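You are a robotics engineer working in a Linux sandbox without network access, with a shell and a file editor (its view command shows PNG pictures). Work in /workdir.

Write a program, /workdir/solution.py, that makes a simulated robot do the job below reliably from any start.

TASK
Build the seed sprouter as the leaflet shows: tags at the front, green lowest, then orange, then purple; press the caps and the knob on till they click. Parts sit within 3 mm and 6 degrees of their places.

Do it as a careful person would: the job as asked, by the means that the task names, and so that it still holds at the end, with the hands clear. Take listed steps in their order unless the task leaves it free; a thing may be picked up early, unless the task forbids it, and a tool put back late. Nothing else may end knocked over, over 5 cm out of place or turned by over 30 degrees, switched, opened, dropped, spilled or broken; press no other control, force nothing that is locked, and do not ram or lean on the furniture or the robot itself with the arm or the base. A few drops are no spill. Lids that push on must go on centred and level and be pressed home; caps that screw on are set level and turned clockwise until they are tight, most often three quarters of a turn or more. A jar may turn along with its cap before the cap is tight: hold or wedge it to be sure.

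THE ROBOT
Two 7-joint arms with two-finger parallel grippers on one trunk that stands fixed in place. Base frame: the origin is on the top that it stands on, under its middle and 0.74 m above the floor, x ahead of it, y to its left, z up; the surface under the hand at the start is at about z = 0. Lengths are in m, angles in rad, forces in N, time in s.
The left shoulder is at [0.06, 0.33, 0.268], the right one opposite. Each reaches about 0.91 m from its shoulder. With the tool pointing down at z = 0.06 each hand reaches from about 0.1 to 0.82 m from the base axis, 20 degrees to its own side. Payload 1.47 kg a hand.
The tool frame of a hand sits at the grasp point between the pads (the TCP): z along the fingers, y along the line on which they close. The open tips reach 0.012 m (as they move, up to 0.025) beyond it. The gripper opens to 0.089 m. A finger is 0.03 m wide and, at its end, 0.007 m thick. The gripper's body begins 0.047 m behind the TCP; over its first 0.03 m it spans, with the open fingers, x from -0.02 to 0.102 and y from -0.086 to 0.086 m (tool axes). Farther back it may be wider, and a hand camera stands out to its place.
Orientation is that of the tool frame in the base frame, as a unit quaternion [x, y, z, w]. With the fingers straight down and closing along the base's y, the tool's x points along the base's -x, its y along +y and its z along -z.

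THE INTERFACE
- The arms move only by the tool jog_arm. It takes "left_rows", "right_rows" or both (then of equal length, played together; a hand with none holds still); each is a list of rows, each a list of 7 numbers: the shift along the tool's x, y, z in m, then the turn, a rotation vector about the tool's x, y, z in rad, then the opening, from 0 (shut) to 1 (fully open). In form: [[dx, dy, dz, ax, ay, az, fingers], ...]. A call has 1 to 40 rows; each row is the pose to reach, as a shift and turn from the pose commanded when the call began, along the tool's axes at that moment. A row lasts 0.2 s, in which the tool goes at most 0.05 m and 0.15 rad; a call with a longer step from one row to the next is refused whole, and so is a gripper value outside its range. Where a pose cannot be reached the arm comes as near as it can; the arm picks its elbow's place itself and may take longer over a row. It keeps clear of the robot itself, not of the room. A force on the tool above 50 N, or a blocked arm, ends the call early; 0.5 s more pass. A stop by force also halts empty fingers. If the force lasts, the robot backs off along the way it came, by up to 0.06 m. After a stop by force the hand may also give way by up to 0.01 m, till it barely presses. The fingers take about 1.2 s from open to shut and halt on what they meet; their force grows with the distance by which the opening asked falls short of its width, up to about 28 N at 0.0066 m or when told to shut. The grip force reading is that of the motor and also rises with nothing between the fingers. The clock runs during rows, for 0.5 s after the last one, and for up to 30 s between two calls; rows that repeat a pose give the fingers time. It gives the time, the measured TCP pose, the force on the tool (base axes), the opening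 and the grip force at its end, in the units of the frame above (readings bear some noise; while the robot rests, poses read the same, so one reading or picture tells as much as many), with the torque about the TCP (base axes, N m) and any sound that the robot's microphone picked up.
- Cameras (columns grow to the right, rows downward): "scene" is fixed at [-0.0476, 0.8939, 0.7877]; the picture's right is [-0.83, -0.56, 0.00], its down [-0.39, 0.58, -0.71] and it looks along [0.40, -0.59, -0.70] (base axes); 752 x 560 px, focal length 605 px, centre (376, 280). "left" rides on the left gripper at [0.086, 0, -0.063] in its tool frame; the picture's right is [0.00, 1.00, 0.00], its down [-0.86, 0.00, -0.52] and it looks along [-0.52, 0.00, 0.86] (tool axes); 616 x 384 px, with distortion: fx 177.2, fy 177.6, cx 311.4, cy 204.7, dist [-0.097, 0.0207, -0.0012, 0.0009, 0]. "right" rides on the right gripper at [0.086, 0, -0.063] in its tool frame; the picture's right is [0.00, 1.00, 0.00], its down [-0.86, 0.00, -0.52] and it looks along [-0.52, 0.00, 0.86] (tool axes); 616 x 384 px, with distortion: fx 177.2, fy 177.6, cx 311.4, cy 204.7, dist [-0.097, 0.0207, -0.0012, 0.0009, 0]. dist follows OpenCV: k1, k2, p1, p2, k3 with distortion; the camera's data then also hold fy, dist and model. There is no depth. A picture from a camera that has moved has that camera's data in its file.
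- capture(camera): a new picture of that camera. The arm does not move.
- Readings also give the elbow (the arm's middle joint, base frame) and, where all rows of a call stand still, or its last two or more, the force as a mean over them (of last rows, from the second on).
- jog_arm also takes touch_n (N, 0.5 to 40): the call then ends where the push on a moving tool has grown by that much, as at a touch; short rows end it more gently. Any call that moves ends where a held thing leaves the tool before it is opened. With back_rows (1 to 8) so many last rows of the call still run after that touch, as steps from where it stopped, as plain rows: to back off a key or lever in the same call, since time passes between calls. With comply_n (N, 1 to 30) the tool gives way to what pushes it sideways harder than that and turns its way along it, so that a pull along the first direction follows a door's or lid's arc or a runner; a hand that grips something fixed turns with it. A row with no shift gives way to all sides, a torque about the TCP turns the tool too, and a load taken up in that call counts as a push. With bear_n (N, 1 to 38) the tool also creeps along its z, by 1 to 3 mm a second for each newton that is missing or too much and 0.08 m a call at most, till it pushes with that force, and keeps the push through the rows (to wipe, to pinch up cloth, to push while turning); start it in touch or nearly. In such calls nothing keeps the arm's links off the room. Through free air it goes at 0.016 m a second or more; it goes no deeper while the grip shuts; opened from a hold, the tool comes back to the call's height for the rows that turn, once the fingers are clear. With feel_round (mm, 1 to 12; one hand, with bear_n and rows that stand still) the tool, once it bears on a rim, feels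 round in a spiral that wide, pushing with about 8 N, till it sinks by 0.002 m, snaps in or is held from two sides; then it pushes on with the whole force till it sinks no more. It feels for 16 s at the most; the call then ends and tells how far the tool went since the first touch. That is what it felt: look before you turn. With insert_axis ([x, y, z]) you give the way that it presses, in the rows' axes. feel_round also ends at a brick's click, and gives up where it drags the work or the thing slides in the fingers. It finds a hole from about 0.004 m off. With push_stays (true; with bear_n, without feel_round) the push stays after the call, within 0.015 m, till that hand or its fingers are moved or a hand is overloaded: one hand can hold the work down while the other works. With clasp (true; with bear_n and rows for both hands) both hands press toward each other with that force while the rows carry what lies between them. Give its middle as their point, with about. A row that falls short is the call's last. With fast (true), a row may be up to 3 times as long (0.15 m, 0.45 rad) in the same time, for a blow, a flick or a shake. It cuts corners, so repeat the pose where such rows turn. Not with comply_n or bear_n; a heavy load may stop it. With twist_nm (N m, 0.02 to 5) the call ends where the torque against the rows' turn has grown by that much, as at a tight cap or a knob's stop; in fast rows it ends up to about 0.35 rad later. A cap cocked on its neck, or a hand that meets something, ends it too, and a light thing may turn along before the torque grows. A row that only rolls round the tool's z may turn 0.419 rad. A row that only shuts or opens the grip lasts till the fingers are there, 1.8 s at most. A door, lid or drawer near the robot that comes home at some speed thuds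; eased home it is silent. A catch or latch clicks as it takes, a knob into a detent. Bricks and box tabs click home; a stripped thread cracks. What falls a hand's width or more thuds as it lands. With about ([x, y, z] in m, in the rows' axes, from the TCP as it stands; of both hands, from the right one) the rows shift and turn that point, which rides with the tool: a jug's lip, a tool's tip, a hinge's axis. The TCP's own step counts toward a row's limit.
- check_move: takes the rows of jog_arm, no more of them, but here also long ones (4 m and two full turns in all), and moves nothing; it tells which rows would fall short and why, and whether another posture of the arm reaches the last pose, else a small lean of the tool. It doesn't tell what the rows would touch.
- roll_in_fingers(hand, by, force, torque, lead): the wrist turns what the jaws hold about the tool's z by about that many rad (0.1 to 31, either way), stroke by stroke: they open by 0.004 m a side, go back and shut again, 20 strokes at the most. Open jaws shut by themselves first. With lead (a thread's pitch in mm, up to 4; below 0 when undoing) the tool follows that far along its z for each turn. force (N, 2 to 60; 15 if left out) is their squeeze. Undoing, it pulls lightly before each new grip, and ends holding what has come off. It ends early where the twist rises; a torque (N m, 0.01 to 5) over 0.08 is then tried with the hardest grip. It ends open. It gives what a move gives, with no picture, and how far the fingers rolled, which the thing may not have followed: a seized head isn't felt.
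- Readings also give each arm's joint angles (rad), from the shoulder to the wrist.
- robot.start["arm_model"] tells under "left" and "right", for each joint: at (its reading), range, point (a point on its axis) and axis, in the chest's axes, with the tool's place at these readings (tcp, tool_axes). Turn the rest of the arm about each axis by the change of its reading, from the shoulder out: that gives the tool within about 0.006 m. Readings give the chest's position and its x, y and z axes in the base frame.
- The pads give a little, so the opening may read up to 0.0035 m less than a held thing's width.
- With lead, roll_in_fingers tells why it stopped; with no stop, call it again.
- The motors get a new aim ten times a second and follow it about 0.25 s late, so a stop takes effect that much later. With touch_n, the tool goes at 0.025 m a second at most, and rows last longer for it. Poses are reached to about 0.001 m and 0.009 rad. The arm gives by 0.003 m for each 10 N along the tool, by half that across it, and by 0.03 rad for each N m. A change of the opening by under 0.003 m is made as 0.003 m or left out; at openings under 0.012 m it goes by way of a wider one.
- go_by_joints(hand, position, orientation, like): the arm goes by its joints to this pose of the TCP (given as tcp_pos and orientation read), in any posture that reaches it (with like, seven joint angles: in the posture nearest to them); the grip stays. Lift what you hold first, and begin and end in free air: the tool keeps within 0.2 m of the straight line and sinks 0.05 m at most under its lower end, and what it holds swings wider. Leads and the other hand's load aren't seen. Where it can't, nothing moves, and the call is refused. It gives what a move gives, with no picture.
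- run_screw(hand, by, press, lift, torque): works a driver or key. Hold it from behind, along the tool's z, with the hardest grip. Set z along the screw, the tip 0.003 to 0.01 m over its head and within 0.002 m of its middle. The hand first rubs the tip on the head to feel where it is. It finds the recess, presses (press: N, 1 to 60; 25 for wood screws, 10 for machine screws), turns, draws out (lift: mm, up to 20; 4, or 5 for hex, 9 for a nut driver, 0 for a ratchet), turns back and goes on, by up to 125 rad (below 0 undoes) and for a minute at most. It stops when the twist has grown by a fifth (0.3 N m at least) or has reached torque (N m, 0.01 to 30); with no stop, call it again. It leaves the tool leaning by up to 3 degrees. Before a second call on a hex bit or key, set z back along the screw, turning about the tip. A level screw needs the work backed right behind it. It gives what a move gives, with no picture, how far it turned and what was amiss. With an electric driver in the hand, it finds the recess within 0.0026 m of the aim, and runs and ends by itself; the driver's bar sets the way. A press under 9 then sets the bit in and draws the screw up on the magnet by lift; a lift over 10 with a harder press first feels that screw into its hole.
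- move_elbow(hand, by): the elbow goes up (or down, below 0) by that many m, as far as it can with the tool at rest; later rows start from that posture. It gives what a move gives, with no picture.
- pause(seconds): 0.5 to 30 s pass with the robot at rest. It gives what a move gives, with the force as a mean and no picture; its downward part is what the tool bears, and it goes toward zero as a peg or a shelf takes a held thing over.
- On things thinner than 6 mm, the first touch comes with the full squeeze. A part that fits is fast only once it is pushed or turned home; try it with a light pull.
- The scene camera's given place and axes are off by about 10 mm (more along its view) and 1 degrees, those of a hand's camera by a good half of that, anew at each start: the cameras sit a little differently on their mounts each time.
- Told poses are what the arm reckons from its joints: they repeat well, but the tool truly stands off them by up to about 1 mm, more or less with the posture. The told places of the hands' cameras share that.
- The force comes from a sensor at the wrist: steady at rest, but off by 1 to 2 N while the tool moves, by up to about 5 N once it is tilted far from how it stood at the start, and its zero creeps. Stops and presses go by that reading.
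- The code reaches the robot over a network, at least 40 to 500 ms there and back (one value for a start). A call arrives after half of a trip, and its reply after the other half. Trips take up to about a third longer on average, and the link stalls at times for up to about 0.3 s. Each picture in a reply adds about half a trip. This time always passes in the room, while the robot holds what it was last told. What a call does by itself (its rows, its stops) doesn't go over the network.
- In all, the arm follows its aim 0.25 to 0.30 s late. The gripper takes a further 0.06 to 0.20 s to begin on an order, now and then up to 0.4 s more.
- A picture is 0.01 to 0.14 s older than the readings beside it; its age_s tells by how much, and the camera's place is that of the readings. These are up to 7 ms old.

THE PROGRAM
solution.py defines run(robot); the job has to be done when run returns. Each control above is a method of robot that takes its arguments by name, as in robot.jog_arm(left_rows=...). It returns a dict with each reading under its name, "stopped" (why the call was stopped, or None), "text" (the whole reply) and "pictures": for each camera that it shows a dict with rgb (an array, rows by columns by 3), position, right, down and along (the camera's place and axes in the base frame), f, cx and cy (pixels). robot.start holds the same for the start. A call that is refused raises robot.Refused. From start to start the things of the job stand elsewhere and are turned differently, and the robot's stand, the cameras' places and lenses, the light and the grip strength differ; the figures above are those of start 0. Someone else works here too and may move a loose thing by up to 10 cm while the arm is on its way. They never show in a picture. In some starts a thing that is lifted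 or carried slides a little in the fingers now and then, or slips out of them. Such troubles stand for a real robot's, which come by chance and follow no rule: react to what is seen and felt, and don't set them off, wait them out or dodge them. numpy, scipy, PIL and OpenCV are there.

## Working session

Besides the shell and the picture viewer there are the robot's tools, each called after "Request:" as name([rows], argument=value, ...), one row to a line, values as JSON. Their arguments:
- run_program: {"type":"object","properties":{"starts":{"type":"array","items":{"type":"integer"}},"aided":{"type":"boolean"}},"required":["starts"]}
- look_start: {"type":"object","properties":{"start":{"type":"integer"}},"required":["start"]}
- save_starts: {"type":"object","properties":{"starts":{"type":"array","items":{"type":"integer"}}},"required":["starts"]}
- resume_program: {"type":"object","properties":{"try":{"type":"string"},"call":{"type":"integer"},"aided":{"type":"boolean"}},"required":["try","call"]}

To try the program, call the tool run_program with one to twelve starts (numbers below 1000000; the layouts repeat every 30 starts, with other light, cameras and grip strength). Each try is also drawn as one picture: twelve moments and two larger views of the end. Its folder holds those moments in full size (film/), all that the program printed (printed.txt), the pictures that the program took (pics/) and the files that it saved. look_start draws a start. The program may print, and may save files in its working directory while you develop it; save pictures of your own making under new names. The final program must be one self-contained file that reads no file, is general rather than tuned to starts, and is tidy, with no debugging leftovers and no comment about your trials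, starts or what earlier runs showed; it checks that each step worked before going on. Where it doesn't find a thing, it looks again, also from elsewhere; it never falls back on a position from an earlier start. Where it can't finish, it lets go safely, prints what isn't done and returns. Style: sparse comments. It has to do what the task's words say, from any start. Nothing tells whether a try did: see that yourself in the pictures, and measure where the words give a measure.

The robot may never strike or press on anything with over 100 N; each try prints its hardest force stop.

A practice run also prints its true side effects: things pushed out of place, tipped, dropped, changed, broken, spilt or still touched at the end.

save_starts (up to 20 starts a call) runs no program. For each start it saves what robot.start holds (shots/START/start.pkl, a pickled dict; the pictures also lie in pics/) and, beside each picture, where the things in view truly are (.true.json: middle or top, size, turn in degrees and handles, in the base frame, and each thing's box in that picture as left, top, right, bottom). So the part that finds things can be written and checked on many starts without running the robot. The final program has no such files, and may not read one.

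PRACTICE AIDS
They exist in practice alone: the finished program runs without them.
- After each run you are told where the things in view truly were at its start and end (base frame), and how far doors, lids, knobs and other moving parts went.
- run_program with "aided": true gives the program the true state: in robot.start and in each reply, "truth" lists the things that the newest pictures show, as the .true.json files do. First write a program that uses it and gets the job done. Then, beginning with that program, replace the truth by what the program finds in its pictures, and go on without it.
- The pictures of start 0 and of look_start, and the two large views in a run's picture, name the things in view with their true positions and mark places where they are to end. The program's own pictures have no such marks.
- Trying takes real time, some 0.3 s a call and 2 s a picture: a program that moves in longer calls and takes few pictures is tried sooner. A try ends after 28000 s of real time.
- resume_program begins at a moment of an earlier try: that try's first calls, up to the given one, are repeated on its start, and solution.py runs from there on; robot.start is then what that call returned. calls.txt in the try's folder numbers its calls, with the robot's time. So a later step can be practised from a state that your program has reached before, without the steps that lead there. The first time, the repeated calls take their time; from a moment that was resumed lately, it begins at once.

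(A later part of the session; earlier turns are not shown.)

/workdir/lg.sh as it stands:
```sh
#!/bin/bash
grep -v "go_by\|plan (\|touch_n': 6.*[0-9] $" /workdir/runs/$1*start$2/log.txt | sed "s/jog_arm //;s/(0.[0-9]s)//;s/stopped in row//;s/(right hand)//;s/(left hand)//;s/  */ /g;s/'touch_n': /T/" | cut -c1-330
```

Request:
run_program(starts=[21,22,23,24,25,26,27,28,9,19,29], aided=true)

```text
start 21: the program ran to its end; ended at 965 s after 423 calls; force stops 0; side effects: none; picture: runs/023_start21/film.png
truly, at the start (base frame, m): sprouter basin middle [0.367, 0.142, 0.023], turned -91.0 degrees; sprouting tray middle [0.327, 0.296, 0.021], turned -88.0 degrees; seed sieve middle [0.197, 0.107, 0.014], turned -58.0 degrees; sieve divider middle [0.457, -0.274, 0.017], turned -75.0 degrees; mung tag middle [0.511, -0.169, 0.019], turned -75.0 degrees; sprouting tray middle [0.507, 0.352, 0.021], turned -4.0 degrees; seed sieve middle [0.5, -0.038, 0.014], turned -166.0 degrees; sieve divider middle [0.495, -0.263, 0.017], turned -75.0 degrees; lentil tag middle [0.434, -0.19, 0.019], turned -75.0 degrees; seed sieve middle [0.302, -0.089, 0.014], turned -83.0 degrees; sieve divider middle [0.534, -0.253, 0.017], turned -75.0 degrees; radish tag middle [0.472, -0.179, 0.019], turned -75.0 degrees; sprouting tray middle [0.266, 0.5, 0.021], turned -66.0 degrees; sprouter lid middle [0.486, 0.549, 0.013], turned 165.0 degrees; siphon cap middle [0.273, -0.003, 0.008], turned -167.0 degrees; siphon cap middle [0.149, 0.308, 0.008], turned 89.0 degrees
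truly, at the end (base frame, m): sprouter basin middle [0.367, 0.143, 0.023], turned -91.0 degrees; sprouting tray middle [0.354, 0.143, 0.06], turned -91.0 degrees; seed sieve middle [0.367, 0.143, 0.057], turned -91.0 degrees; mung tag middle [0.288, 0.144, 0.064], turned 89.0 degrees; sprouting tray middle [0.354, 0.143, 0.095], turned -91.0 degrees; seed sieve middle [0.367, 0.143, 0.092], turned -91.0 degrees; lentil tag middle [0.289, 0.144, 0.099], turned -92.0 degrees; seed sieve middle [0.367, 0.142, 0.127], turned -91.0 degrees; sieve divider middle [0.534, -0.253, 0.017], turned -76.0 degrees; radish tag middle [0.474, -0.179, 0.019], turned -76.0 degrees; sprouting tray middle [0.355, 0.143, 0.13], turned -91.0 degrees; sprouter lid middle [0.486, 0.549, 0.013], turned 165.0 degrees; siphon cap middle [0.392, 0.116, 0.091], turned 136.0 degrees; siphon cap middle [0.149, 0.308, 0.008], turned 89.0 degrees; siphon cap middle [0.392, 0.116, 0.056], turned -39.0 degrees; lid knob middle [0.157, -0.022, 0.012], turned -170.0 degrees
Stopped: the cap could not be brought to its seat. Not done: cap, purple tag, divider, lid, knob.

start 22: the program ran to its end; ended at 1373 s after 578 calls; force stops 0; side effects: none; picture: runs/023_start22/film.png
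truly, at the start (base frame, m): sprouter basin middle [0.389, 0.224, 0.023], turned -91.0 degrees; sprouting tray middle [0.215, 0.34, 0.021], turned -103.0 degrees; seed sieve middle [0.162, 0.093, 0.014], turned -157.0 degrees; sieve divider middle [0.416, -0.131, 0.017], turned -101.0 degrees; mung tag middle [0.51, -0.06, 0.019], turned -101.0 degrees; sprouting tray middle [0.459, 0.473, 0.021], turned -91.0 degrees; seed sieve middle [0.338, 0.078, 0.014], turned -94.0 degrees; sieve divider middle [0.455, -0.138, 0.017], turned -101.0 degrees; lentil tag middle [0.432, -0.045, 0.019], turned -101.0 degrees; seed sieve middle [0.303, -0.091, 0.014], turned -122.0 degrees; sieve divider middle [0.494, -0.145, 0.017], turned -101.0 degrees; radish tag middle [0.471, -0.053, 0.019], turned -101.0 degrees; sprouting tray middle [0.167, 0.548, 0.021], turned -124.0 degrees; sprouter lid middle [0.496, 0.657, 0.013], turned -159.0 degrees; siphon cap middle [0.517, 0.35, 0.008], turned -136.0 degrees; siphon cap middle [0.266, 0.227, 0.008], turned -78.0 degrees
truly, at the end (base frame, m): sprouter basin middle [0.389, 0.224, 0.023], turned -91.0 degrees; sprouting tray middle [0.376, 0.225, 0.06], turned -91.0 degrees; seed sieve middle [0.388, 0.224, 0.092], turned -91.0 degrees; mung tag middle [0.311, 0.226, 0.064], turned -91.0 degrees; sprouting tray middle [0.376, 0.224, 0.095], turned -91.0 degrees; seed sieve middle [0.388, 0.224, 0.057], turned -91.0 degrees; sieve divider middle [0.387, 0.224, 0.095], turned -91.0 degrees; lentil tag middle [0.31, 0.226, 0.099], turned -91.0 degrees; seed sieve middle [0.389, 0.224, 0.127], turned -91.0 degrees; sieve divider middle [0.389, 0.225, 0.13], turned -91.0 degrees; radish tag middle [0.31, 0.225, 0.134],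 turned -91.0 degrees; sprouting tray middle [0.376, 0.224, 0.13], turned -91.0 degrees; sprouter lid middle [0.388, 0.224, 0.157], turned 179.0 degrees; siphon cap middle [0.414, 0.198, 0.126], turned -78.0 degrees; siphon cap middle [0.414, 0.198, 0.056], turned -152.0 degrees; siphon cap middle [0.414, 0.198, 0.091], turned 144.0 degrees
The sprouter is built.

start 23: the program ran to its end; ended at 1575 s after 660 calls; force stops 0; side effects: none; picture: runs/023_start23/film.png
truly, at the start (base frame, m): sprouter basin middle [0.382, 0.112, 0.023], turned -128.0 degrees; sprouting tray middle [0.33, 0.414, 0.021], turned -161.0 degrees; seed sieve middle [0.196, 0.01, 0.014], turned 46.0 degrees; sieve divider middle [0.152, -0.23, 0.017], turned -141.0 degrees; mung tag middle [0.27, -0.239, 0.019], turned -141.0 degrees; sprouting tray middle [0.586, 0.188, 0.021], turned -121.0 degrees; seed sieve middle [0.327, -0.101, 0.014], turned -135.0 degrees; sieve divider middle [0.177, -0.262, 0.017], turned -141.0 degrees; lentil tag middle [0.22, -0.176, 0.019], turned -141.0 degrees; seed sieve middle [0.067, -0.135, 0.014], turned -18.0 degrees; sieve divider middle [0.202, -0.293, 0.017], turned -141.0 degrees; radish tag middle [0.245, -0.207, 0.019], turned -141.0 degrees; sprouting tray middle [0.484, 0.531, 0.021], turned 38.0 degrees; sprouter lid middle [0.706, 0.384, 0.013], turned 162.0 degrees; siphon cap middle [0.51, 0.07, 0.008], turned -11.0 degrees; siphon cap middle [0.538, 0.339, 0.008], turned 121.0 degrees
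truly, at the end (base frame, m): sprouter basin middle [0.382, 0.112, 0.023], turned -128.0 degrees; sprouting tray middle [0.372, 0.12, 0.095], turned -128.0 degrees; seed sieve middle [0.382, 0.112, 0.057], turned -128.0 degrees; mung tag middle [0.321, 0.161, 0.064], turned -128.0 degrees; sprouting tray middle [0.372, 0.12, 0.06], turned -128.0 degrees; seed sieve middle [0.382, 0.113, 0.092], turned -128.0 degrees; sieve divider middle [0.382, 0.113, 0.095], turned -128.0 degrees; lentil tag middle [0.321, 0.161, 0.099], turned -128.0 degrees; seed sieve middle [0.382, 0.113, 0.127], turned -128.0 degrees; sieve divider middle [0.383, 0.112, 0.13], turned -128.0 degrees; radish tag middle [0.321, 0.161, 0.134], turned -128.0 degrees; sprouting tray middle [0.372, 0.121, 0.13], turned -128.0 degrees; sprouter lid middle [0.382, 0.112, 0.157], turned -38.0 degrees; siphon cap middle [0.386, 0.076, 0.126], turned -176.0 degrees; lid knob middle [0.382, 0.112, 0.167], turned 147.0 degrees; slotted parts board middle [0.197, -0.246, 0.007], turned -141.0 degrees
The sprouter is built.

start 24: the program ran to its end; ended at 1312 s after 596 calls; force stops 0; side effects: none; picture: runs/023_start24/film.png
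truly, at the start (base frame, m): sprouter basin middle [0.413, 0.174, 0.023], turned 91.0 degrees; sprouting tray middle [0.312, 0.325, 0.021], turned -90.0 degrees; seed sieve middle [0.311, 0.012, 0.014], turned 170.0 degrees; sieve divider middle [0.427, -0.215, 0.017], turned -107.0 degrees; mung tag middle [0.528, -0.155, 0.019], turned -107.0 degrees; sprouting tray middle [0.527, 0.344, 0.021], turned -106.0 degrees; seed sieve middle [0.464, -0.006, 0.014], turned -155.0 degrees; sieve divider middle [0.465, -0.227, 0.017], turned -107.0 degrees; lentil tag middle [0.451, -0.132, 0.019], turned -107.0 degrees; seed sieve middle [0.262, -0.16, 0.014], turned -102.0 degrees; sieve divider middle [0.503, -0.238, 0.017], turned -107.0 degrees; radish tag middle [0.49, -0.143, 0.019], turned -107.0 degrees; sprouting tray middle [0.304, 0.508, 0.021], turned -118.0 degrees; sprouter lid middle [0.601, 0.559, 0.013], turned -172.0 degrees; siphon cap middle [0.14, 0.237, 0.008], turned 151.0 degrees; siphon cap middle [0.183, 0.135, 0.008], turned -166.0 degrees
truly, at the end (base frame, m): sprouter basin middle [0.413, 0.174, 0.023], turned 91.0 degrees; sprouting tray middle [0.426, 0.174, 0.06], turned 91.0 degrees; seed sieve middle [0.414, 0.174, 0.092], turned 92.0 degrees; mung tag middle [0.491, 0.175, 0.064], turned -89.0 degrees; sprouting tray middle [0.426, 0.174, 0.095], turned 92.0 degrees; seed sieve middle [0.414, 0.174, 0.057], turned 91.0 degrees; seed sieve middle [0.414, 0.174, 0.127], turned 92.0 degrees; sieve divider middle [0.413, 0.174, 0.13], turned 92.0 degrees; radish tag middle [0.491, 0.177, 0.134], turned 92.0 degrees; sprouting tray middle [0.426, 0.174, 0.13], turned 92.0 degrees; sprouter lid middle [0.413, 0.174, 0.157], turned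 -88.0 degrees; slotted parts board middle [0.472, -0.203, 0.007], turned -107.0 degrees
The sprouter is built.

start 25: the program ran to its end; ended at 1375 s after 669 calls; force stops 0; side effects: none; picture: runs/023_start25/film.png
truly, at the start (base frame, m): sprouter basin middle [0.471, 0.157, 0.023], turned 2.0 degrees; sprouting tray middle [0.199, 0.251, 0.021], turned -100.0 degrees; seed sieve middle [0.294, 0.009, 0.014], turned -82.0 degrees; sieve divider middle [0.417, -0.239, 0.017], turned -103.0 degrees; mung tag middle [0.514, -0.172, 0.019], turned -103.0 degrees; sprouting tray middle [0.487, 0.323, 0.021], turned -80.0 degrees; seed sieve middle [0.468, -0.025, 0.014], turned 43.0 degrees; sieve divider middle [0.456, -0.248, 0.017], turned -103.0 degrees; lentil tag middle [0.436, -0.154, 0.019], turned -103.0 degrees; seed sieve middle [0.306, -0.151, 0.014], turned -95.0 degrees; sieve divider middle [0.495, -0.257, 0.017], turned -103.0 degrees; radish tag middle [0.475, -0.163, 0.019], turned -103.0 degrees; sprouting tray middle [0.204, 0.431, 0.021], turned -112.0 degrees; sprouter lid middle [0.522, 0.492, 0.013], turned -28.0 degrees; siphon cap middle [0.345, 0.194, 0.008], turned -11.0 degrees; siphon cap middle [0.304, 0.122, 0.008], turned -79.0 degrees
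truly, at the end (base frame, m): sprouter basin middle [0.471, 0.157, 0.023], turned 2.0 degrees; sprouting tray middle [0.471, 0.143, 0.095], turned 2.0 degrees; seed sieve middle [0.471, 0.156, 0.092], turned 2.0 degrees; mung tag middle [0.473, 0.079, 0.064], turned -178.0 degrees; sprouting tray middle [0.471, 0.144, 0.06], turned 2.0 degrees; seed sieve middle [0.47, 0.156, 0.057], turned 2.0 degrees; lentil tag middle [0.473, 0.078, 0.099], turned -178.0 degrees; seed sieve middle [0.47, 0.156, 0.127], turned 2.0 degrees; radish tag middle [0.474, 0.077, 0.134], turned 2.0 degrees; sprouting tray middle [0.472, 0.143, 0.13], turned 2.0 degrees; sprouter lid middle [0.471, 0.155, 0.157], turned -88.0 degrees; lid knob middle [0.471, 0.155, 0.167], turned -45.0 degrees; slotted parts board middle [0.454, -0.221, 0.007], turned -107.0 degrees
The sprouter is built.

start 26: the program ran to its end; ended at 1613 s after 723 calls; force stops 0; side effects: none; picture: runs/023_start26/film.png
truly, at the start (base frame, m): sprouter basin middle [0.41, 0.05, 0.023], turned -90.0 degrees; sprouting tray middle [0.266, 0.237, 0.021], turned 0.0 degrees; seed sieve middle [0.32, -0.128, 0.014], turned -104.0 degrees; sieve divider middle [0.496, -0.34, 0.017], turned -101.0 degrees; mung tag middle [0.591, -0.27, 0.019], turned -101.0 degrees; sprouting tray middle [0.443, 0.227, 0.021], turned -79.0 degrees; seed sieve middle [0.467, -0.115, 0.014], turned -82.0 degrees; sieve divider middle [0.535, -0.347, 0.017], turned -101.0 degrees; lentil tag middle [0.513, -0.254, 0.019], turned -101.0 degrees; seed sieve middle [0.366, -0.27, 0.014], turned -70.0 degrees; sieve divider middle [0.575, -0.355, 0.017], turned -101.0 degrees; radish tag middle [0.552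, -0.262, 0.019], turned -101.0 degrees; sprouting tray middle [0.215, 0.456, 0.021], turned 92.0 degrees; sprouter lid middle [0.621, 0.4, 0.013], turned 123.0 degrees; siphon cap middle [0.247, 0.139, 0.008], turned -11.0 degrees; siphon cap middle [0.297, -0.028, 0.008], turned 120.0 degrees
truly, at the end (base frame, m): sprouter basin middle [0.41, 0.05, 0.023], turned -90.0 degrees; sprouting tray middle [0.398, 0.05, 0.095], turned -91.0 degrees; seed sieve middle [0.41, 0.05, 0.092], turned -91.0 degrees; mung tag middle [0.333, 0.05, 0.064], turned 90.0 degrees; sprouting tray middle [0.398, 0.05, 0.06], turned -90.0 degrees; seed sieve middle [0.41, 0.05, 0.057], turned -90.0 degrees; lentil tag middle [0.332, 0.051, 0.099], turned -91.0 degrees; seed sieve middle [0.41, 0.05, 0.127], turned -91.0 degrees; sieve divider middle [0.41, 0.051, 0.13], turned -91.0 degrees; radish tag middle [0.332, 0.052, 0.134], turned 89.0 degrees; sprouting tray middle [0.398, 0.05, 0.13], turned -91.0 degrees; sprouter lid middle [0.41, 0.051, 0.157], turned -1.0 degrees; siphon cap middle [0.436, 0.024, 0.091], turned -175.0 degrees; siphon cap middle [0.436, 0.024, 0.126], turned -92.0 degrees; lid knob middle [0.41, 0.051, 0.167], turned -42.0 degrees; slotted parts board middle [0.539, -0.322, 0.007], turned -101.0 degrees
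The sprouter is built.

start 27: the program ran to its end; ended at 2229 s after 1055 calls; force stops 0; side effects: none; picture: runs/023_start27/film.png
truly, at the start (base frame, m): sprouter basin middle [0.391, 0.037, 0.023], turned -85.0 degrees; sprouting tray middle [0.306, 0.222, 0.021], turned -89.0 degrees; seed sieve middle [0.315, -0.115, 0.014], turned -90.0 degrees; sieve divider middle [0.395, -0.348, 0.017], turned -104.0 degrees; mung tag middle [0.494, -0.283, 0.019], turned -104.0 degrees; sprouting tray middle [0.486, 0.258, 0.021], turned -98.0 degrees; seed sieve middle [0.455, -0.128, 0.014], turned -82.0 degrees; sieve divider middle [0.434, -0.358, 0.017], turned -104.0 degrees; lentil tag middle [0.417, -0.264, 0.019], turned -104.0 degrees; seed sieve middle [0.152, -0.062, 0.014], turned 173.0 degrees; sieve divider middle [0.473, -0.368, 0.017], turned -104.0 degrees; radish tag middle [0.456, -0.274, 0.019], turned -104.0 degrees; sprouting tray middle [0.236, 0.464, 0.021], turned 68.0 degrees; sprouter lid middle [0.443, 0.414, 0.013], turned -163.0 degrees; siphon cap middle [0.326, -0.231, 0.008], turned 114.0 degrees; siphon cap middle [0.106, 0.119, 0.008], turned -45.0 degrees
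truly, at the end (base frame, m): sprouter basin middle [0.391, 0.037, 0.023], turned -85.0 degrees; sprouting tray middle [0.378, 0.036, 0.06], turned -85.0 degrees; seed sieve middle [0.391, 0.038, 0.057], turned -85.0 degrees; mung tag middle [0.312, 0.031, 0.064], turned 95.0 degrees; sprouting tray middle [0.378, 0.036, 0.095], turned -85.0 degrees; seed sieve middle [0.391, 0.038, 0.092], turned -85.0 degrees; lentil tag middle [0.312, 0.031, 0.099], turned 94.0 degrees; seed sieve middle [0.39, 0.038, 0.127], turned -85.0 degrees; radish tag middle [0.312, 0.031, 0.134], turned 95.0 degrees; sprouting tray middle [0.377, 0.037, 0.13], turned -85.0 degrees; sprouter lid middle [0.389, 0.038, 0.157], turned 95.0 degrees; siphon cap middle [0.418, 0.014, 0.091], turned -137.0 degrees; siphon cap middle [0.418, 0.014, 0.126], turned -177.0 degrees; lid knob middle [0.389, 0.038, 0.167], turned -172.0 degrees; slotted parts board middle [0.441, -0.334, 0.007], turned -105.0 degrees
The sprouter is built.

start 28: the program ran to its end; ended at 1439 s after 593 calls; force stops 0; side effects: none; picture: runs/023_start28/film.png
truly, at the start (base frame, m): sprouter basin middle [0.417, 0.254, 0.023], turned -93.0 degrees; sprouting tray middle [0.258, 0.408, 0.021], turned 89.0 degrees; seed sieve middle [0.315, 0.085, 0.014], turned -90.0 degrees; sieve divider middle [0.42, -0.078, 0.017], turned -107.0 degrees; mung tag middle [0.522, -0.019, 0.019], turned -107.0 degrees; sprouting tray middle [0.481, 0.462, 0.021], turned -96.0 degrees; seed sieve middle [0.478, 0.104, 0.014], turned 86.0 degrees; sieve divider middle [0.458, -0.09, 0.017], turned -107.0 degrees; lentil tag middle [0.446, 0.005, 0.019], turned -107.0 degrees; seed sieve middle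 [0.269, -0.094, 0.014], turned -74.0 degrees; sieve divider middle [0.497, -0.102, 0.017], turned -107.0 degrees; radish tag middle [0.484, -0.007, 0.019], turned -107.0 degrees; sprouting tray middle [0.218, 0.612, 0.021], turned -150.0 degrees; sprouter lid middle [0.397, 0.654, 0.013], turned 157.0 degrees; siphon cap middle [0.195, 0.295, 0.008], turned 58.0 degrees; siphon cap middle [0.195, 0.13, 0.008], turned 14.0 degrees
truly, at the end (base frame, m): sprouter basin middle [0.417, 0.254, 0.023], turned -93.0 degrees; sprouting tray middle [0.405, 0.255, 0.095], turned -93.0 degrees; seed sieve middle [0.418, 0.255, 0.092], turned -93.0 degrees; mung tag middle [0.339, 0.258, 0.064], turned -93.0 degrees; sprouting tray middle [0.405, 0.255, 0.06], turned -93.0 degrees; seed sieve middle [0.418, 0.254, 0.057], turned -93.0 degrees; sieve divider middle [0.418, 0.255, 0.095], turned -93.0 degrees; lentil tag middle [0.34, 0.258, 0.099], turned -93.0 degrees; seed sieve middle [0.418, 0.254, 0.127], turned -93.0 degrees; sieve divider middle [0.419, 0.253, 0.13], turned -92.0 degrees; radish tag middle [0.34, 0.258, 0.134], turned -93.0 degrees; sprouting tray middle [0.406, 0.254, 0.13], turned -93.0 degrees; sprouter lid middle [0.418, 0.254, 0.157], turned 87.0 degrees; siphon cap middle [0.443, 0.227, 0.126], turned 66.0 degrees; siphon cap middle [0.442, 0.227, 0.056], turned -134.0 degrees; siphon cap middle [0.443, 0.227, 0.091], turned -160.0 degrees
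The sprouter is built.

start 9: the program ran to its end; ended at 1292 s after 552 calls; force stops 0; side effects: none; picture: runs/023_start9/film.png
truly, at the start (base frame, m): sprouter basin middle [0.38, 0.185, 0.023], turned 91.0 degrees; sprouting tray middle [0.282, 0.373, 0.021], turned 180.0 degrees; seed sieve middle [0.239, 0.052, 0.014], turned -91.0 degrees; sieve divider middle [0.373, -0.15, 0.017], turned -108.0 degrees; mung tag middle [0.476, -0.092, 0.019], turned -108.0 degrees; sprouting tray middle [0.433, 0.37, 0.021], turned -86.0 degrees; seed sieve middle [0.383, 0.032, 0.014], turned -86.0 degrees; sieve divider middle [0.411, -0.162, 0.017], turned -108.0 degrees; lentil tag middle [0.4, -0.067, 0.019], turned -108.0 degrees; seed sieve middle [0.193, -0.114, 0.014], turned -53.0 degrees; sieve divider middle [0.449, -0.174, 0.017], turned -108.0 degrees; radish tag middle [0.438, -0.079, 0.019], turned -108.0 degrees; sprouting tray middle [0.166, 0.593, 0.021], turned -37.0 degrees; sprouter lid middle [0.415, 0.548, 0.013], turned -143.0 degrees; siphon cap middle [0.241, 0.193, 0.008], turned 51.0 degrees; siphon cap middle [0.186, 0.151, 0.008], turned -143.0 degrees
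truly, at the end (base frame, m): sprouter basin middle [0.38, 0.185, 0.023], turned 91.0 degrees; sprouting tray middle [0.393, 0.186, 0.095], turned 92.0 degrees; seed sieve middle [0.381, 0.185, 0.092], turned 92.0 degrees; mung tag middle [0.457, 0.188, 0.064], turned 92.0 degrees; sprouting tray middle [0.393, 0.186, 0.06], turned 92.0 degrees; seed sieve middle [0.38, 0.185, 0.057], turned 92.0 degrees; lentil tag middle [0.457, 0.187, 0.099], turned 92.0 degrees; seed sieve middle [0.381, 0.185, 0.127], turned 92.0 degrees; sieve divider middle [0.381, 0.185, 0.13], turned -88.0 degrees; radish tag middle [0.459, 0.187, 0.134], turned 92.0 degrees; sprouting tray middle [0.393, 0.185, 0.13], turned 92.0 degrees; sprouter lid middle [0.38, 0.184, 0.157], turned -88.0 degrees; lid knob middle [0.38, 0.184, 0.167], turned 136.0 degrees
The sprouter is built.

start 19: the program ran to its end; ended at 326 s after 131 calls; force stops 0; side effects: none; picture: runs/023_start19/film.png
truly, at the start (base frame, m): sprouter basin middle [0.388, 0.095, 0.023], turned -49.0 degrees; sprouting tray middle [0.323, 0.276, 0.021], turned 138.0 degrees; seed sieve middle [0.229, 0.033, 0.014], turned -127.0 degrees; sieve divider middle [0.142, -0.216, 0.017], turned -126.0 degrees; mung tag middle [0.258, -0.193, 0.019], turned -126.0 degrees; sprouting tray middle [0.543, 0.164, 0.021], turned -138.0 degrees; seed sieve middle [0.294, -0.088, 0.014], turned -128.0 degrees; sieve divider middle [0.174, -0.24, 0.017], turned -126.0 degrees; lentil tag middle [0.193, -0.146, 0.019], turned -126.0 degrees; seed sieve middle [0.089, 0.094, 0.014], turned -154.0 degrees; sieve divider middle [0.206, -0.263, 0.017], turned -126.0 degrees; radish tag middle [0.225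, -0.169, 0.019], turned -126.0 degrees; sprouting tray middle [0.466, 0.467, 0.021], turned -63.0 degrees; sprouter lid middle [0.683, 0.439, 0.013], turned -147.0 degrees; siphon cap middle [0.421, -0.049, 0.008], turned -58.0 degrees; siphon cap middle [0.653, 0.189, 0.008], turned 164.0 degrees
truly, at the end (base frame, m): sprouter basin middle [0.388, 0.095, 0.023], turned -49.0 degrees; sprouting tray middle [0.323, 0.276, 0.021], turned 138.0 degrees; seed sieve middle [0.229, 0.033, 0.014], turned -127.0 degrees; sieve divider middle [0.142, -0.216, 0.017], turned -126.0 degrees; mung tag middle [0.258, -0.193, 0.019], turned -126.0 degrees; sprouting tray middle [0.543, 0.164, 0.021], turned -138.0 degrees; seed sieve middle [0.294, -0.088, 0.014], turned -128.0 degrees; sieve divider middle [0.174, -0.24, 0.017], turned -126.0 degrees; lentil tag middle [0.193, -0.146, 0.019], turned -126.0 degrees; seed sieve middle [0.089, 0.094, 0.014], turned -154.0 degrees; sieve divider middle [0.206, -0.263, 0.017], turned -126.0 degrees; radish tag middle [0.225, -0.169, 0.019], turned -126.0 degrees; sprouting tray middle [0.466, 0.467, 0.021], turned -63.0 degrees; sprouter lid middle [0.683, 0.439, 0.013], turned -147.0 degrees; siphon cap middle [0.402, -0.579, 0.007], turned 17.0 degrees; siphon cap middle [0.653, 0.189, 0.008], turned 164.0 degrees
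Stopped: the cap is nowhere to be seen. Not done: tray, sieve, cap, green tag, divider, tray, sieve, cap, orange tag, divider, tray, sieve, cap, purple tag, divider, lid, knob.

start 29: the program ran to its end; ended at 1422 s after 640 calls; force stops 0; side effects: none; picture: runs/023_start29/film.png
truly, at the start (base frame, m): sprouter basin middle [0.5, -0.06, 0.023], turned 180.0 degrees; sprouting tray middle [0.641, 0.132, 0.021], turned -165.0 degrees; seed sieve middle [0.369, 0.191, 0.014], turned 55.0 degrees; sieve divider middle [0.169, -0.064, 0.017], turned 173.0 degrees; mung tag middle [0.246, -0.153, 0.019], turned 173.0 degrees; sprouting tray middle [0.711, -0.07, 0.021], turned -154.0 degrees; seed sieve middle [0.171, -0.245, 0.014], turned 86.0 degrees; sieve divider middle [0.165, -0.103, 0.017], turned 173.0 degrees; lentil tag middle [0.256, -0.074, 0.019], turned 173.0 degrees; seed sieve middle [0.182, 0.047, 0.014], turned -157.0 degrees; sieve divider middle [0.16, -0.143, 0.017], turned 173.0 degrees; radish tag middle [0.251, -0.114, 0.019], turned 173.0 degrees; sprouting tray middle [0.83, 0.153, 0.021], turned 92.0 degrees; sprouter lid middle [0.872, -0.161, 0.013], turned 1.0 degrees; siphon cap middle [0.355, 0.011, 0.008], turned -107.0 degrees; siphon cap middle [0.443, -0.168, 0.008], turned -164.0 degrees
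truly, at the end (base frame, m): sprouter basin middle [0.5, -0.06, 0.023], turned 180.0 degrees; sprouting tray middle [0.501, -0.048, 0.095], turned 180.0 degrees; seed sieve middle [0.5, -0.06, 0.057], turned 180.0 degrees; mung tag middle [0.501, 0.018, 0.064], turned -1.0 degrees; sprouting tray middle [0.5, -0.048, 0.06], turned 180.0 degrees; seed sieve middle [0.501, -0.06, 0.127], turned 180.0 degrees; lentil tag middle [0.501, 0.018, 0.099], turned 0.0 degrees; seed sieve middle [0.501, -0.06, 0.092], turned 180.0 degrees; radish tag middle [0.501, 0.017, 0.134], turned 0.0 degrees; sprouting tray middle [0.5, -0.048, 0.13], turned 180.0 degrees; sprouter lid middle [0.5, -0.06, 0.157], turned 180.0 degrees; siphon cap middle [0.474, -0.086, 0.126], turned 54.0 degrees; lid knob middle [0.5, -0.06, 0.167], turned 176.0 degrees; leaflet middle [0.513, -0.513, 0.145], turned 179.0 degrees; leaflet middle [0.52, -0.698, 0.133], turned -1.0 degrees
The sprouter is built.
```

```bash
cd /workdir; python3 sm.py 023 | sed -E 's/ (tra|sie|gre|ora|pur|div|lid)[LR](:[23])?( |$)/ /g;s/\[#[0-9]+ TAP [-0-9.]+\]//g;s/<[0-9]+N>//g' | cut -c1-1100
```

```text
023_start19 labelTrue cap*R cap*R<thud, thud>[#70 cap left the fingers]^x^^^x^^^^^^^x[#128 STOPPED the cap is nowhere to be seen] t326
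023_start21 labelTrue cap*L cap*R[#78 TROUBLE no way to take the cap][#78 TROUBLE no way to take the cap][#78 TROUBLE no way to take the cap][#78 TROUBLE no way to take the cap][#78 TROUBLE no way to take the cap][#78 TROUBLE no way to take the cap][#78 TROUBLE no way to take the cap][#78 TROUBLE no way to take the cap] cap*R cap*R traL:7 sieR capR:6 divR sieL capR:3 oraR:4 traL sieR cap*L[#411 left arm did not arrive (None)][#413 TROUBLE no way to take the cap][#415 TROUBLE no way to take the cap][#417 TROUBLE no way to take the cap][#419 TROUBLE no way to take the cap][#419 TROUBLE no way to take the cap][#419 TROUBLE no way to take the cap][#419 TROUBLE no way to take the cap][#419 TROUBLE no way to take the cap][#419 TROUBLE no way to take the cap][#419 TROUBLE no way to take the cap][#419 TROUBLE no way to take the cap][#419 TROUBLE no way to take the cap][#419 TROUBLE no way to take the cap][#419 TROUBLE no way to take the cap][#419 TROUBLE no way to take the cap][#419 TROUBLE no way to take the cap][#419 TROUBLE no way to take the cap][#419 TROUBLE no way to take the cap][#419
023_start22 labelTrue cap*L cap*R[moved #62 5 0.47] cap*L[moved #65 8 0.43] cap*R cap*R cap*R cap*L cap*R sieL capL:3 divL sieL capL:12 divL:6 sieL capL[moved #428 24 3.14] cap*R cap*R capL:3 purL:4 lidL knoL t1373
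023_start23 labelTrue kno*R^x[found z7 t90 e277 t90]^x[found z7 t90 e277 t90]^x[found z7 t90 e277 t90] cap*L cap*R cap*R cap*L cap*L sieR capR:2 divL traL[#304 tray did not go home]^^^xx^xx[found z95 t0 e1 t0] sieR capL divL:2 traL[#462 tray left the fingers]^x[found z21 t0 e1 t0] traL sieR[#506 sieve left the fingers]^x[found z14 t0 e0 t0] sieR capL divL:6 knoR(1.7) t1575
023_start24 labelTrue cap*L cap*L cap*R cap*R cap*L cap*R traL:4 sieR capL:4 divR(2.5) traL[#275 tray left the fingers]^x[found z21 t0 e1 t0] sieL capL:5 divR:5 sieL{#440 0.95 -0 5 -12}{#442 0.96 -0 5 -10} capR:3 divR:2(3.1) lidL[#538 lid left the fingers]^x[found z13 t0 e0 t0] knoR t1312
023_start25 labelTrue cap*L^x[found z7 t90 e0 t90] cap*L cap*R cap*R sieL[#154 sieve left the fingers]^x[found z14 t0 e1 t0] sieR capL greR[#225 green tag left the fingers]^x[found z19 t0 e2 t4] greL[#249 green tag left the fingers]^x[found z1 t90 e1 t90] gre*L greR:6 traR:16(12.7){#340 0.48 0 8 12}[#373 tray does not go in] sieL capL:2 divR traL sieR[#518 sieve left the fingers]^x[found z14 t0 e0 t0] sieL capL:2 divR knoR:3 t1375
023_start26 labelTrue kno*L cap*R cap*L cap*L cap*R cap*R traL:16(9.6)[#185 tray does not go in] sieR capL[moved #232 24 3.14] cap*L cap*L capR:6(6.0) divR traL^x[found z21 t0 e1 t0][moved #366 72 0.02] traL{#379 0.78 -0 5 45}{#381 0.77 -1 4 41} sieR capR oraR[#466 orange tag left the fingers]^^x[found z19 t0 e0 t1] divR sieR capL:2 divR:16(13.9)[#644 divider does not go in] lidL:3 knoL:3 t1613
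023_start27 labelTrue cap*R cap*R<thud>[#69 cap left the fingers]^x[found z7 t90 e1 t90] cap*R[#91 cap is not where it was]^x[found z7 t90 e1 t90][#102 TROUBLE no view of the cap]^x[found z7 t90 e1 t90] cap*R cap*R cap*R cap*R sieR:16(9.1)[#244 sieve does not go in] sieL capL greR:7(2.9) traL sieR capR(5.6)[#436 cap did not go home]^^^<thud, thud>xxx^x[found z12 t0 e0 t0] capL oraR[#510 orange tag left the fingers]^^x[found z19 t0 e0 t0] oraR[#535 orange tag left the fingers]^x^^^^^^^x[found z19 t0 e4 t15] oraL[moved #576 3 0.19]^x^^^^^x^^x[found z19 t0 e4 t15] oraL[moved #627 3 0.23]^xx[found z21 t47 e7 t15] ora*R^xx[found z22 t19 e1 t15]^x^x^^^^x^^^^^^x[found z21 t18 e2 t15][moved #738 28 3.11]^x^^^^^^^x[found z23 t3 e2 t15] ora*L[moved #776 1 0.20]^x^^^^^^x[found z21 t15 e2 t15] ora*L divR:2 sieR capR divR lidL[#992 lid left the fingers]^x[found z13 t0 e1 t0] lidL:2{#1016 0.99 1 3 -2} knoL t2230
023_start28 labelTrue kno*R cap*R cap*R cap*L<thud>[#104 cap left the fingers]^x[found z12 t0 e0 t0] cap*R cap*R[moved #136 2 0.20] cap*R[moved #138 1 0.19] cap*R cap*R sieL capL:2 divL traL{#295 0.65 1 -2 -42} sieL[#317 sieve left the fingers]^x[found z14 t0 e0 t0] sieR capL divL:2 sieL[#437 sieve is not where it was] sieR^x[found z14 t0 e0 t0][moved #454 58 0.01] sieR capR:2 divL knoL:3 t1439
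023_start29 labelTrue cap*R cap*R^x[found z7 t90 e167 t90] cap*R cap*L sieL capR:4 divR traL:4 sieL capR divL traL:16(7.1)[#380 tray does not go in] sieR:16(9.4){#414 0.27 -3 5 13}[#447 sieve does not go in] sieL capL:3 divL:3 lidR[#558 fingers missed the lid] lidR^x[found z12 t0 e1 t0][moved #575 90 0.00] lidR[#582 fingers met something above the lid]^x[found z12 t0 e1 t0] knoL:3(1.6) t1422
023_start9 labelTrue cap*R cap*R cap*L[#79 left arm did not arrive (None)] cap*L[#85 left arm did not arrive (None)] cap*R cap*R cap*R cap*R sieL capL:6 divL:5 traL:4 sieL capR divR traL:2{#406 0.48 -1 -1 20} sieL capR purL(-1.7) lidL knoR:2 t1292
```

```bash
cd /workdir && ./lg.sh 023 19 | tail -n +4 | head -40 | cut -c1-220
```

```text
#44 t117 rate cap 0.574 [419.21 -48.19 7.3 ] 
#44 t117 mouth 0.128 False 0.155
#44 t117 plan cap right 1.098 False [ 0.34 -0.29 0.01]
#46 t123 rate cap 0.873 [420.19 -48.5 7.3 ] 
#46 t123 seen 0.99 0.006
#48 t125 refine cap 0.893 [-0.01 0. 0. ]
#56 t146 right {T2} pos [ 350.8 -300. 26.1] F [-0.4, 0.1, 0.0] w 0.015 19 : TOUCH
#56 t146 down -1.1
#58 t148 plan cap right 1.197 False [ 0.35 -0.3 0. ]
#61 t154 rate cap 0.692 [ 349.93 -298.2 7.3 ] 
#61 t154 seen 1.715 0.018
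#64 t163 refine cap 0.926 [-0.75 0. -0. ]
#70 t175 right {} pos [ 356. -315.4 255.1] F [-0.1, -0.5, -0.6] w 0.0 heard: thud, thud / 16 : the held thing left the tool
#70 t175 TROUBLE the cap left the fingers
#72 t178 FELL [ 345.06 -289.26 229.98]
#75 t182 overlook 0.344 -0.3 
#75 t182 looks (0.22, [194.0, -144.0, 20.0]) (0.07, [206.0, -141.0, 25.0]) (0.06, [200.0, -126.0, 20.0])
#85 t205 looks (0.0, [186.0, -166.0, 20.0]) (0.0, [351.0, -299.0, 7.0])
#85 t205 EXAMINE 4 0.0
#90 t217 overlook 0.2 -0.6 
#90 t217 looks (0.04, [44.0, -381.0, 12.0]) (0.0, [351.0, -299.0, 7.0]) (0.0, [107.0, -306.0, 12.0])
#93 t224 overlook 0.2 -0.2 
#93 t224 looks (0.0, [351.0, -299.0, 7.0]) (0.0, [38.0, -41.0, 12.0]) (0.0, [371.0, -185.0, 12.0])
#96 t228 overlook 0.2 0.2 
#96 t228 looks (0.09, [347.0, 326.0, 12.0]) (0.04, [263.0, 182.0, 7.0]) (0.03, [278.0, 197.0, 7.0])
#105 t244 looks (0.05, [369.0, 310.0, 12.0]) (0.0, [351.0, -299.0, 7.0]) (0.0, [364.0, 315.0, 7.0])
#105 t244 EXAMINE 4 0.0
#108 t262 overlook 0.2 0.6 
#108 t262 looks (0.05, [362.0, 303.0, 12.0]) (0.0, [351.0, -299.0, 7.0]) (0.0, [443.0, 510.0, 16.0])
#110 t265 overlook 0.47 0.6 
#110 t265 looks (0.02, [368.0, 318.0, 12.0]) (0.0, [351.0, -299.0, 7.0]) (0.0, [461.0, 387.0, 12.0])
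#113 t277 overlook 0.47 0.2 
#113 t277 looks (0.01, [281.0, 197.0, 7.0]) (0.01, [281.0, 161.0, 7.0]) (0.0, [351.0, -299.0, 7.0])
#113 t277 overlook 0.47 -0.2 
#115 t283 overlook 0.75 -0.2 
#115 t283 looks (0.06, [600.0, -257.0, 12.0]) (0.0, [351.0, -299.0, 7.0]) (0.0, [504.0, 37.0, 12.0])
#117 t286 overlook 0.75 0.2 
#117 t286 looks (0.03, [504.0, 203.0, 12.0]) (0.03, [636.0, 191.0, 7.0]) (0.0, [351.0, -299.0, 7.0])
#120 t297 overlook 0.75 0.6 
#120 t297 looks (0.07, [906.0, 360.0, 12.0]) (0.0, [351.0, -299.0, 7.0]) (0.0, [876.0, 381.0, 12.0])
```

```bash
cd /workdir && f(){ echo "== $1"; ./lg.sh 023 $1 | awk -F'[# ]' -v a=$2 -v b=$3 '$2>=a && $2<=b' | grep -v "TOUCH\|rate\|seen" | sed -E 's/^#[0-9]+ t[0-9]+ short ([-0-9.]+) (\[[^]]*\]).*/S\1\2/' | cut -c1-150 | awk '/^S/{printf "%s ",$0;next}{print}'; }; f 25 325 395; f 26 138 205; f 26 595 665; f 27 196 265; f 29 330 470; f 23 285 306
```

```text
== 25
#326 t709 face tray False 1 
#330 t719 face tray True 3 
#333 t724 refine tray 0.973 [-0.46 0.94 3.52]
#340 t741 hold 0.483 [ 0.5 8.12 11.69]
#340 t741 refine basin 0.909 [0.54 0.49 3.35]
S7.499[0.17 0.71] S7.499[-0.73 0.11] S7.499[1.37 0.41] S7.399[ 0.57 -0.39] S7.299[-0.13 1.01] S11.599[-0.63 -0.79] S11.499[-0.63 0.01] S7.299[ 1.47 -1.19] S12.099[1.17 0.71] S12.599[1.77 0.71] S12.099[-1.13 0.31] S10.299[ 0.07 -0.99] S12.299[-1.23 -1.29] S12.299[0.27 1.51] S12.599[-1.53 0.01] S12.699[-0.83 1.71] #373 t798 TROUBLE the tray does not go in
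#377 t810 down 7.099
#379 t813 plan tray left 0.045 True [0.47 0.16 0.07]
#385 t826 refine tray 0.87 [-0.46 -0.02 -2.12]
#392 t840 hold 0.691 [-1.8 -0.05 -3.54]
#392 t840 refine basin 0.933 [ 1.44 0.81 -2.37]
S0.34[ 0.05 -0.53] == 26
#138 t360 down 0.589
#140 t363 plan tray left 0.015 True [0.41 0.05 0.04]
#145 t374 refine tray 0.876 [ 0.32 -0.25 0.52]
#152 t386 hold 0.739 [-0.86 -0.1 3.47]
#152 t386 refine basin 0.939 [0.65 0.07 2.15]
S8.097[-0.39 0.42] S9.397[ 0.91 -0.08] S5.397[-0.69 -0.18] S9.197[ 0.11 -0.38] S8.797[0.21 0.42] S5.597[-1.19 0.12] S10.297[ 2.01 -0.68] S7.197[-0.49 0.92] S9.897[1.41 0.32] S9.997[-1.99 -0.38] S10.397[-0.79 -0.68] S11.197[ 1.01 -1.58] S10.497[3.01 0.12] S9.597[-1.59 1.72] S9.097[-1.59 0.42] S9.597[0.81 1.12] #185 t446 TROUBLE the tray does not go in
#189 t456 down 5.297
#191 t460 plan tray left 0.302 True [0.41 0.05 0.04]
#195 t464 refine tray 0.936 [ 0.22 0.03 -0.84]
#202 t476 hold 0.587 [-0.5 0.28 -1.21]
#202 t476 refine basin 0.945 [-0.63 -0.43 -1.33]
S-0.486[-0.11 -0. ] == 26
S-0.102[0.15 0.21] #599 t1334 refine basin 0.735 [ 0.46 -0.04 4.47]
#599 t1334 confirm 0.833 [ 1.3 0.05 -0.52 11.38 0.75 -11.54]
#599 t1334 plan divider right 0.108 True [0.41 0.05 0.12]
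#603 t1343 refine divider 0.944 [ 0. -0.52 0.06]
#611 t1363 refine basin 0.898 [-0.39 0.34 -5.54]
S12.5[0.35 0. ] S6.0[ 0.65 -0.8 ] S14.4[0.55 0.9 ] S14.3[-0.85 0.5 ] S6.1[-0.55 -0.8 ] S13.6[1.65 0.2 ] S14.4[-0.65 1.9 ] S13.7[ 0.95 -1.5 ] S23.5[1.15 2.1 ] S6.0[-0.45 -2.1 ] S14.1[-1.45 0.5 ] S13.8[ 1.95 -0.7 ] S6.0[-1.65 -0.9 ] S14.2[0.35 2.9 ] S23.7[1.05 1.1 ] S13.9[ 0.65 -3. ] #644 t1438 TROUBLE the divider does not go in
#648 t1449 down 5.9
#650 t1453 plan divider left 0.203 True [0.41 0.05 0.12]
#655 t1472 refine divider 0.968 [-0. -0.11 -3.01]
#662 t1488 refine basin 0.941 [ 1.69 -0.74 0.98]
S10.099[ 0.69 -0.48] == 27
#198 t488 refine basin 0.942 [ 0.11 0.11 -4.04]
#198 t488 confirm 0.932 [-0.48 0.07 0.62 -0.4 5.6 2.36]
#198 t488 plan sieve right 0.065 True [0.39 0.04 0.04]
#204 t499 refine sieve 0.969 [ 0.19 0.26 -3.78]
#211 t510 hold 0.795 [-0.59 0.48 -2.33]
#211 t510 refine basin 0.937 [-0.16 -0.2 5.49]
S6.813[-0.02 -0.2 ] S7.013[ 0.88 -0.2 ] S6.813[-1.22 0.1 ] S7.313[-0.52 0.8 ] S6.413[-0.12 -0.8 ] S8.013[0.88 1. ] S6.813[ 0.68 -1. ] S6.613[-1.52 -1. ] S7.213[ 0.88 -0.4 ] S8.013[-1.52 1.2 ] S8.113[-1.62 0.3 ] S7.513[-0.52 0.9 ] S8.213[1.48 0.7 ] S8.113[ 1.08 -0.7 ] S6.213[-0.42 -1.4 ] S9.113[0.78 1.8 ] #244 t569 TROUBLE the sieve does not go in
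#249 t585 down 6.313
#251 t588 plan sieve left 0.344 True [0.39 0.04 0.04]
#257 t602 refine sieve 0.982 [ 0.01 -0.25 0.17]
#264 t615 hold 0.738 [-1.47 -0.09 3.46]
#264 t615 refine basin 0.92 [-0.02 -0.43 -2.47]
== 29
S-0.1[ 0.15 -0.06] #334 t769 refine basin 0.933 [ 0.26 -0.19 1.53]
#334 t769 confirm 0.821 [ 0. -0.36 0.02 0.4 -0.2 -3.61]
#334 t769 plan tray left 1.703 True [ 0.5 -0.06 0.11]
#338 t775 refine tray 0.971 [-1.51 0.86 -3.7 ]
#347 t794 hold 0.904 [ 0.16 -0.53 2.67]
#347 t794 refine basin 0.75 [ 1.03 -0.19 -22.54]
S4.933[0.62 0.09] S3.933[ 0.32 -0.81] S5.033[0.82 0.29] S5.033[-0.38 -0.01] S4.933[ 0.72 -1.51] S3.533[-0.28 -0.21] S5.233[-0.48 0.59] S5.033[0.72 1.09] S5.533[0.02 1.99] S5.133[ 1.52 -0.31] S4.933[-0.78 -1.31] S5.433[-0.98 0.49] S4.433[1.42 0.79] S5.633[1.62 1.89] S5.233[0.02 1.59] S7.133[ 0.82 -3.11] #380 t853 TROUBLE the tray does not go in
#384 t865 down 0.333
#386 t868 plan tray right 0.203 True [ 0.5 -0.06 0.11]
#391 t880 refine tray 0.979 [-0.79 0.21 -2.09]
#398 t892 hold 0.898 [ 0.03 0.25 -1.2 ]
#398 t892 refine basin 0.947 [-0.85 0.06 20.09]
S-0.151[-0.01 0.14] #403 t901 refine basin 0.895 [ 0.28 0.27 -1.09]
#403 t901 confirm 0.979 [-0.55 -0.21 -0.26 3.59 -4.04 -1.41]
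#403 t901 plan sieve right 3.808 True [ 0.5 -0.06 0.11]
#407 t906 refine sieve 0.797 [-0.23 -0.24 -3.25]
#414 t923 hold 0.271 [-3.13 5.16 12.73]
#414 t923 refine basin 0.753 [-0.78 -0.34 -9.57]
S9.9[0. 0.33] S9.8[ 0. -1.07] S9.9[-0.4 1.13] S10.0[-0.8 0.33] S9.7[0.6 0.33] S10.9[0.6 0.93] S9.6[-0.5 -2.17] S9.8[ 0.9 -1.17] S10.0[-1.2 -0.87] S9.8[0. 1.53] S9.6[-1.3 1.33] S10.6[1.2 0.73] S9.3[0.6 2.03] S9.6[ 0.8 -2.77] S11.3[-0.7 1.53] S9.4[-2. 0.23] #447 t985 TROUBLE the sieve does not go in
#452 t1000 down 9.5
#454 t1003 plan sieve left 0.094 True [ 0.5 -0.06 0.11]
#459 t1016 refine sieve 0.979 [-0.33 0.45 0.99]
#466 t1032 hold 0.774 [-1.15 0.43 -1.47]
#466 t1032 refine basin 0.84 [ 0.9 -0.29 7. ]
S-0.439[ 0.24 -0.16] == 23
#288 t712 refine tray 0.971 [-0.2 -0.35 -1.5 ]
#295 t725 hold 0.684 [-0.11 0.53 -0.89]
#295 t725 refine basin 0.936 [-1.32 -0.49 1.39]
S-0.631[-0.33 0.05] #300 t735 refine basin 0.941 [-0.1 0.03 -1.41]
#300 t735 confirm 0.618 [-2.35 -0.13 3.55 45.8 11.9 38.99]
#303 t742 TAP -2.7
#304 t744 TROUBLE the tray did not go home
#304 t744 FELL [381.3 113.03 74. ]
#304 t744 overlook 0.381 0.113 
```

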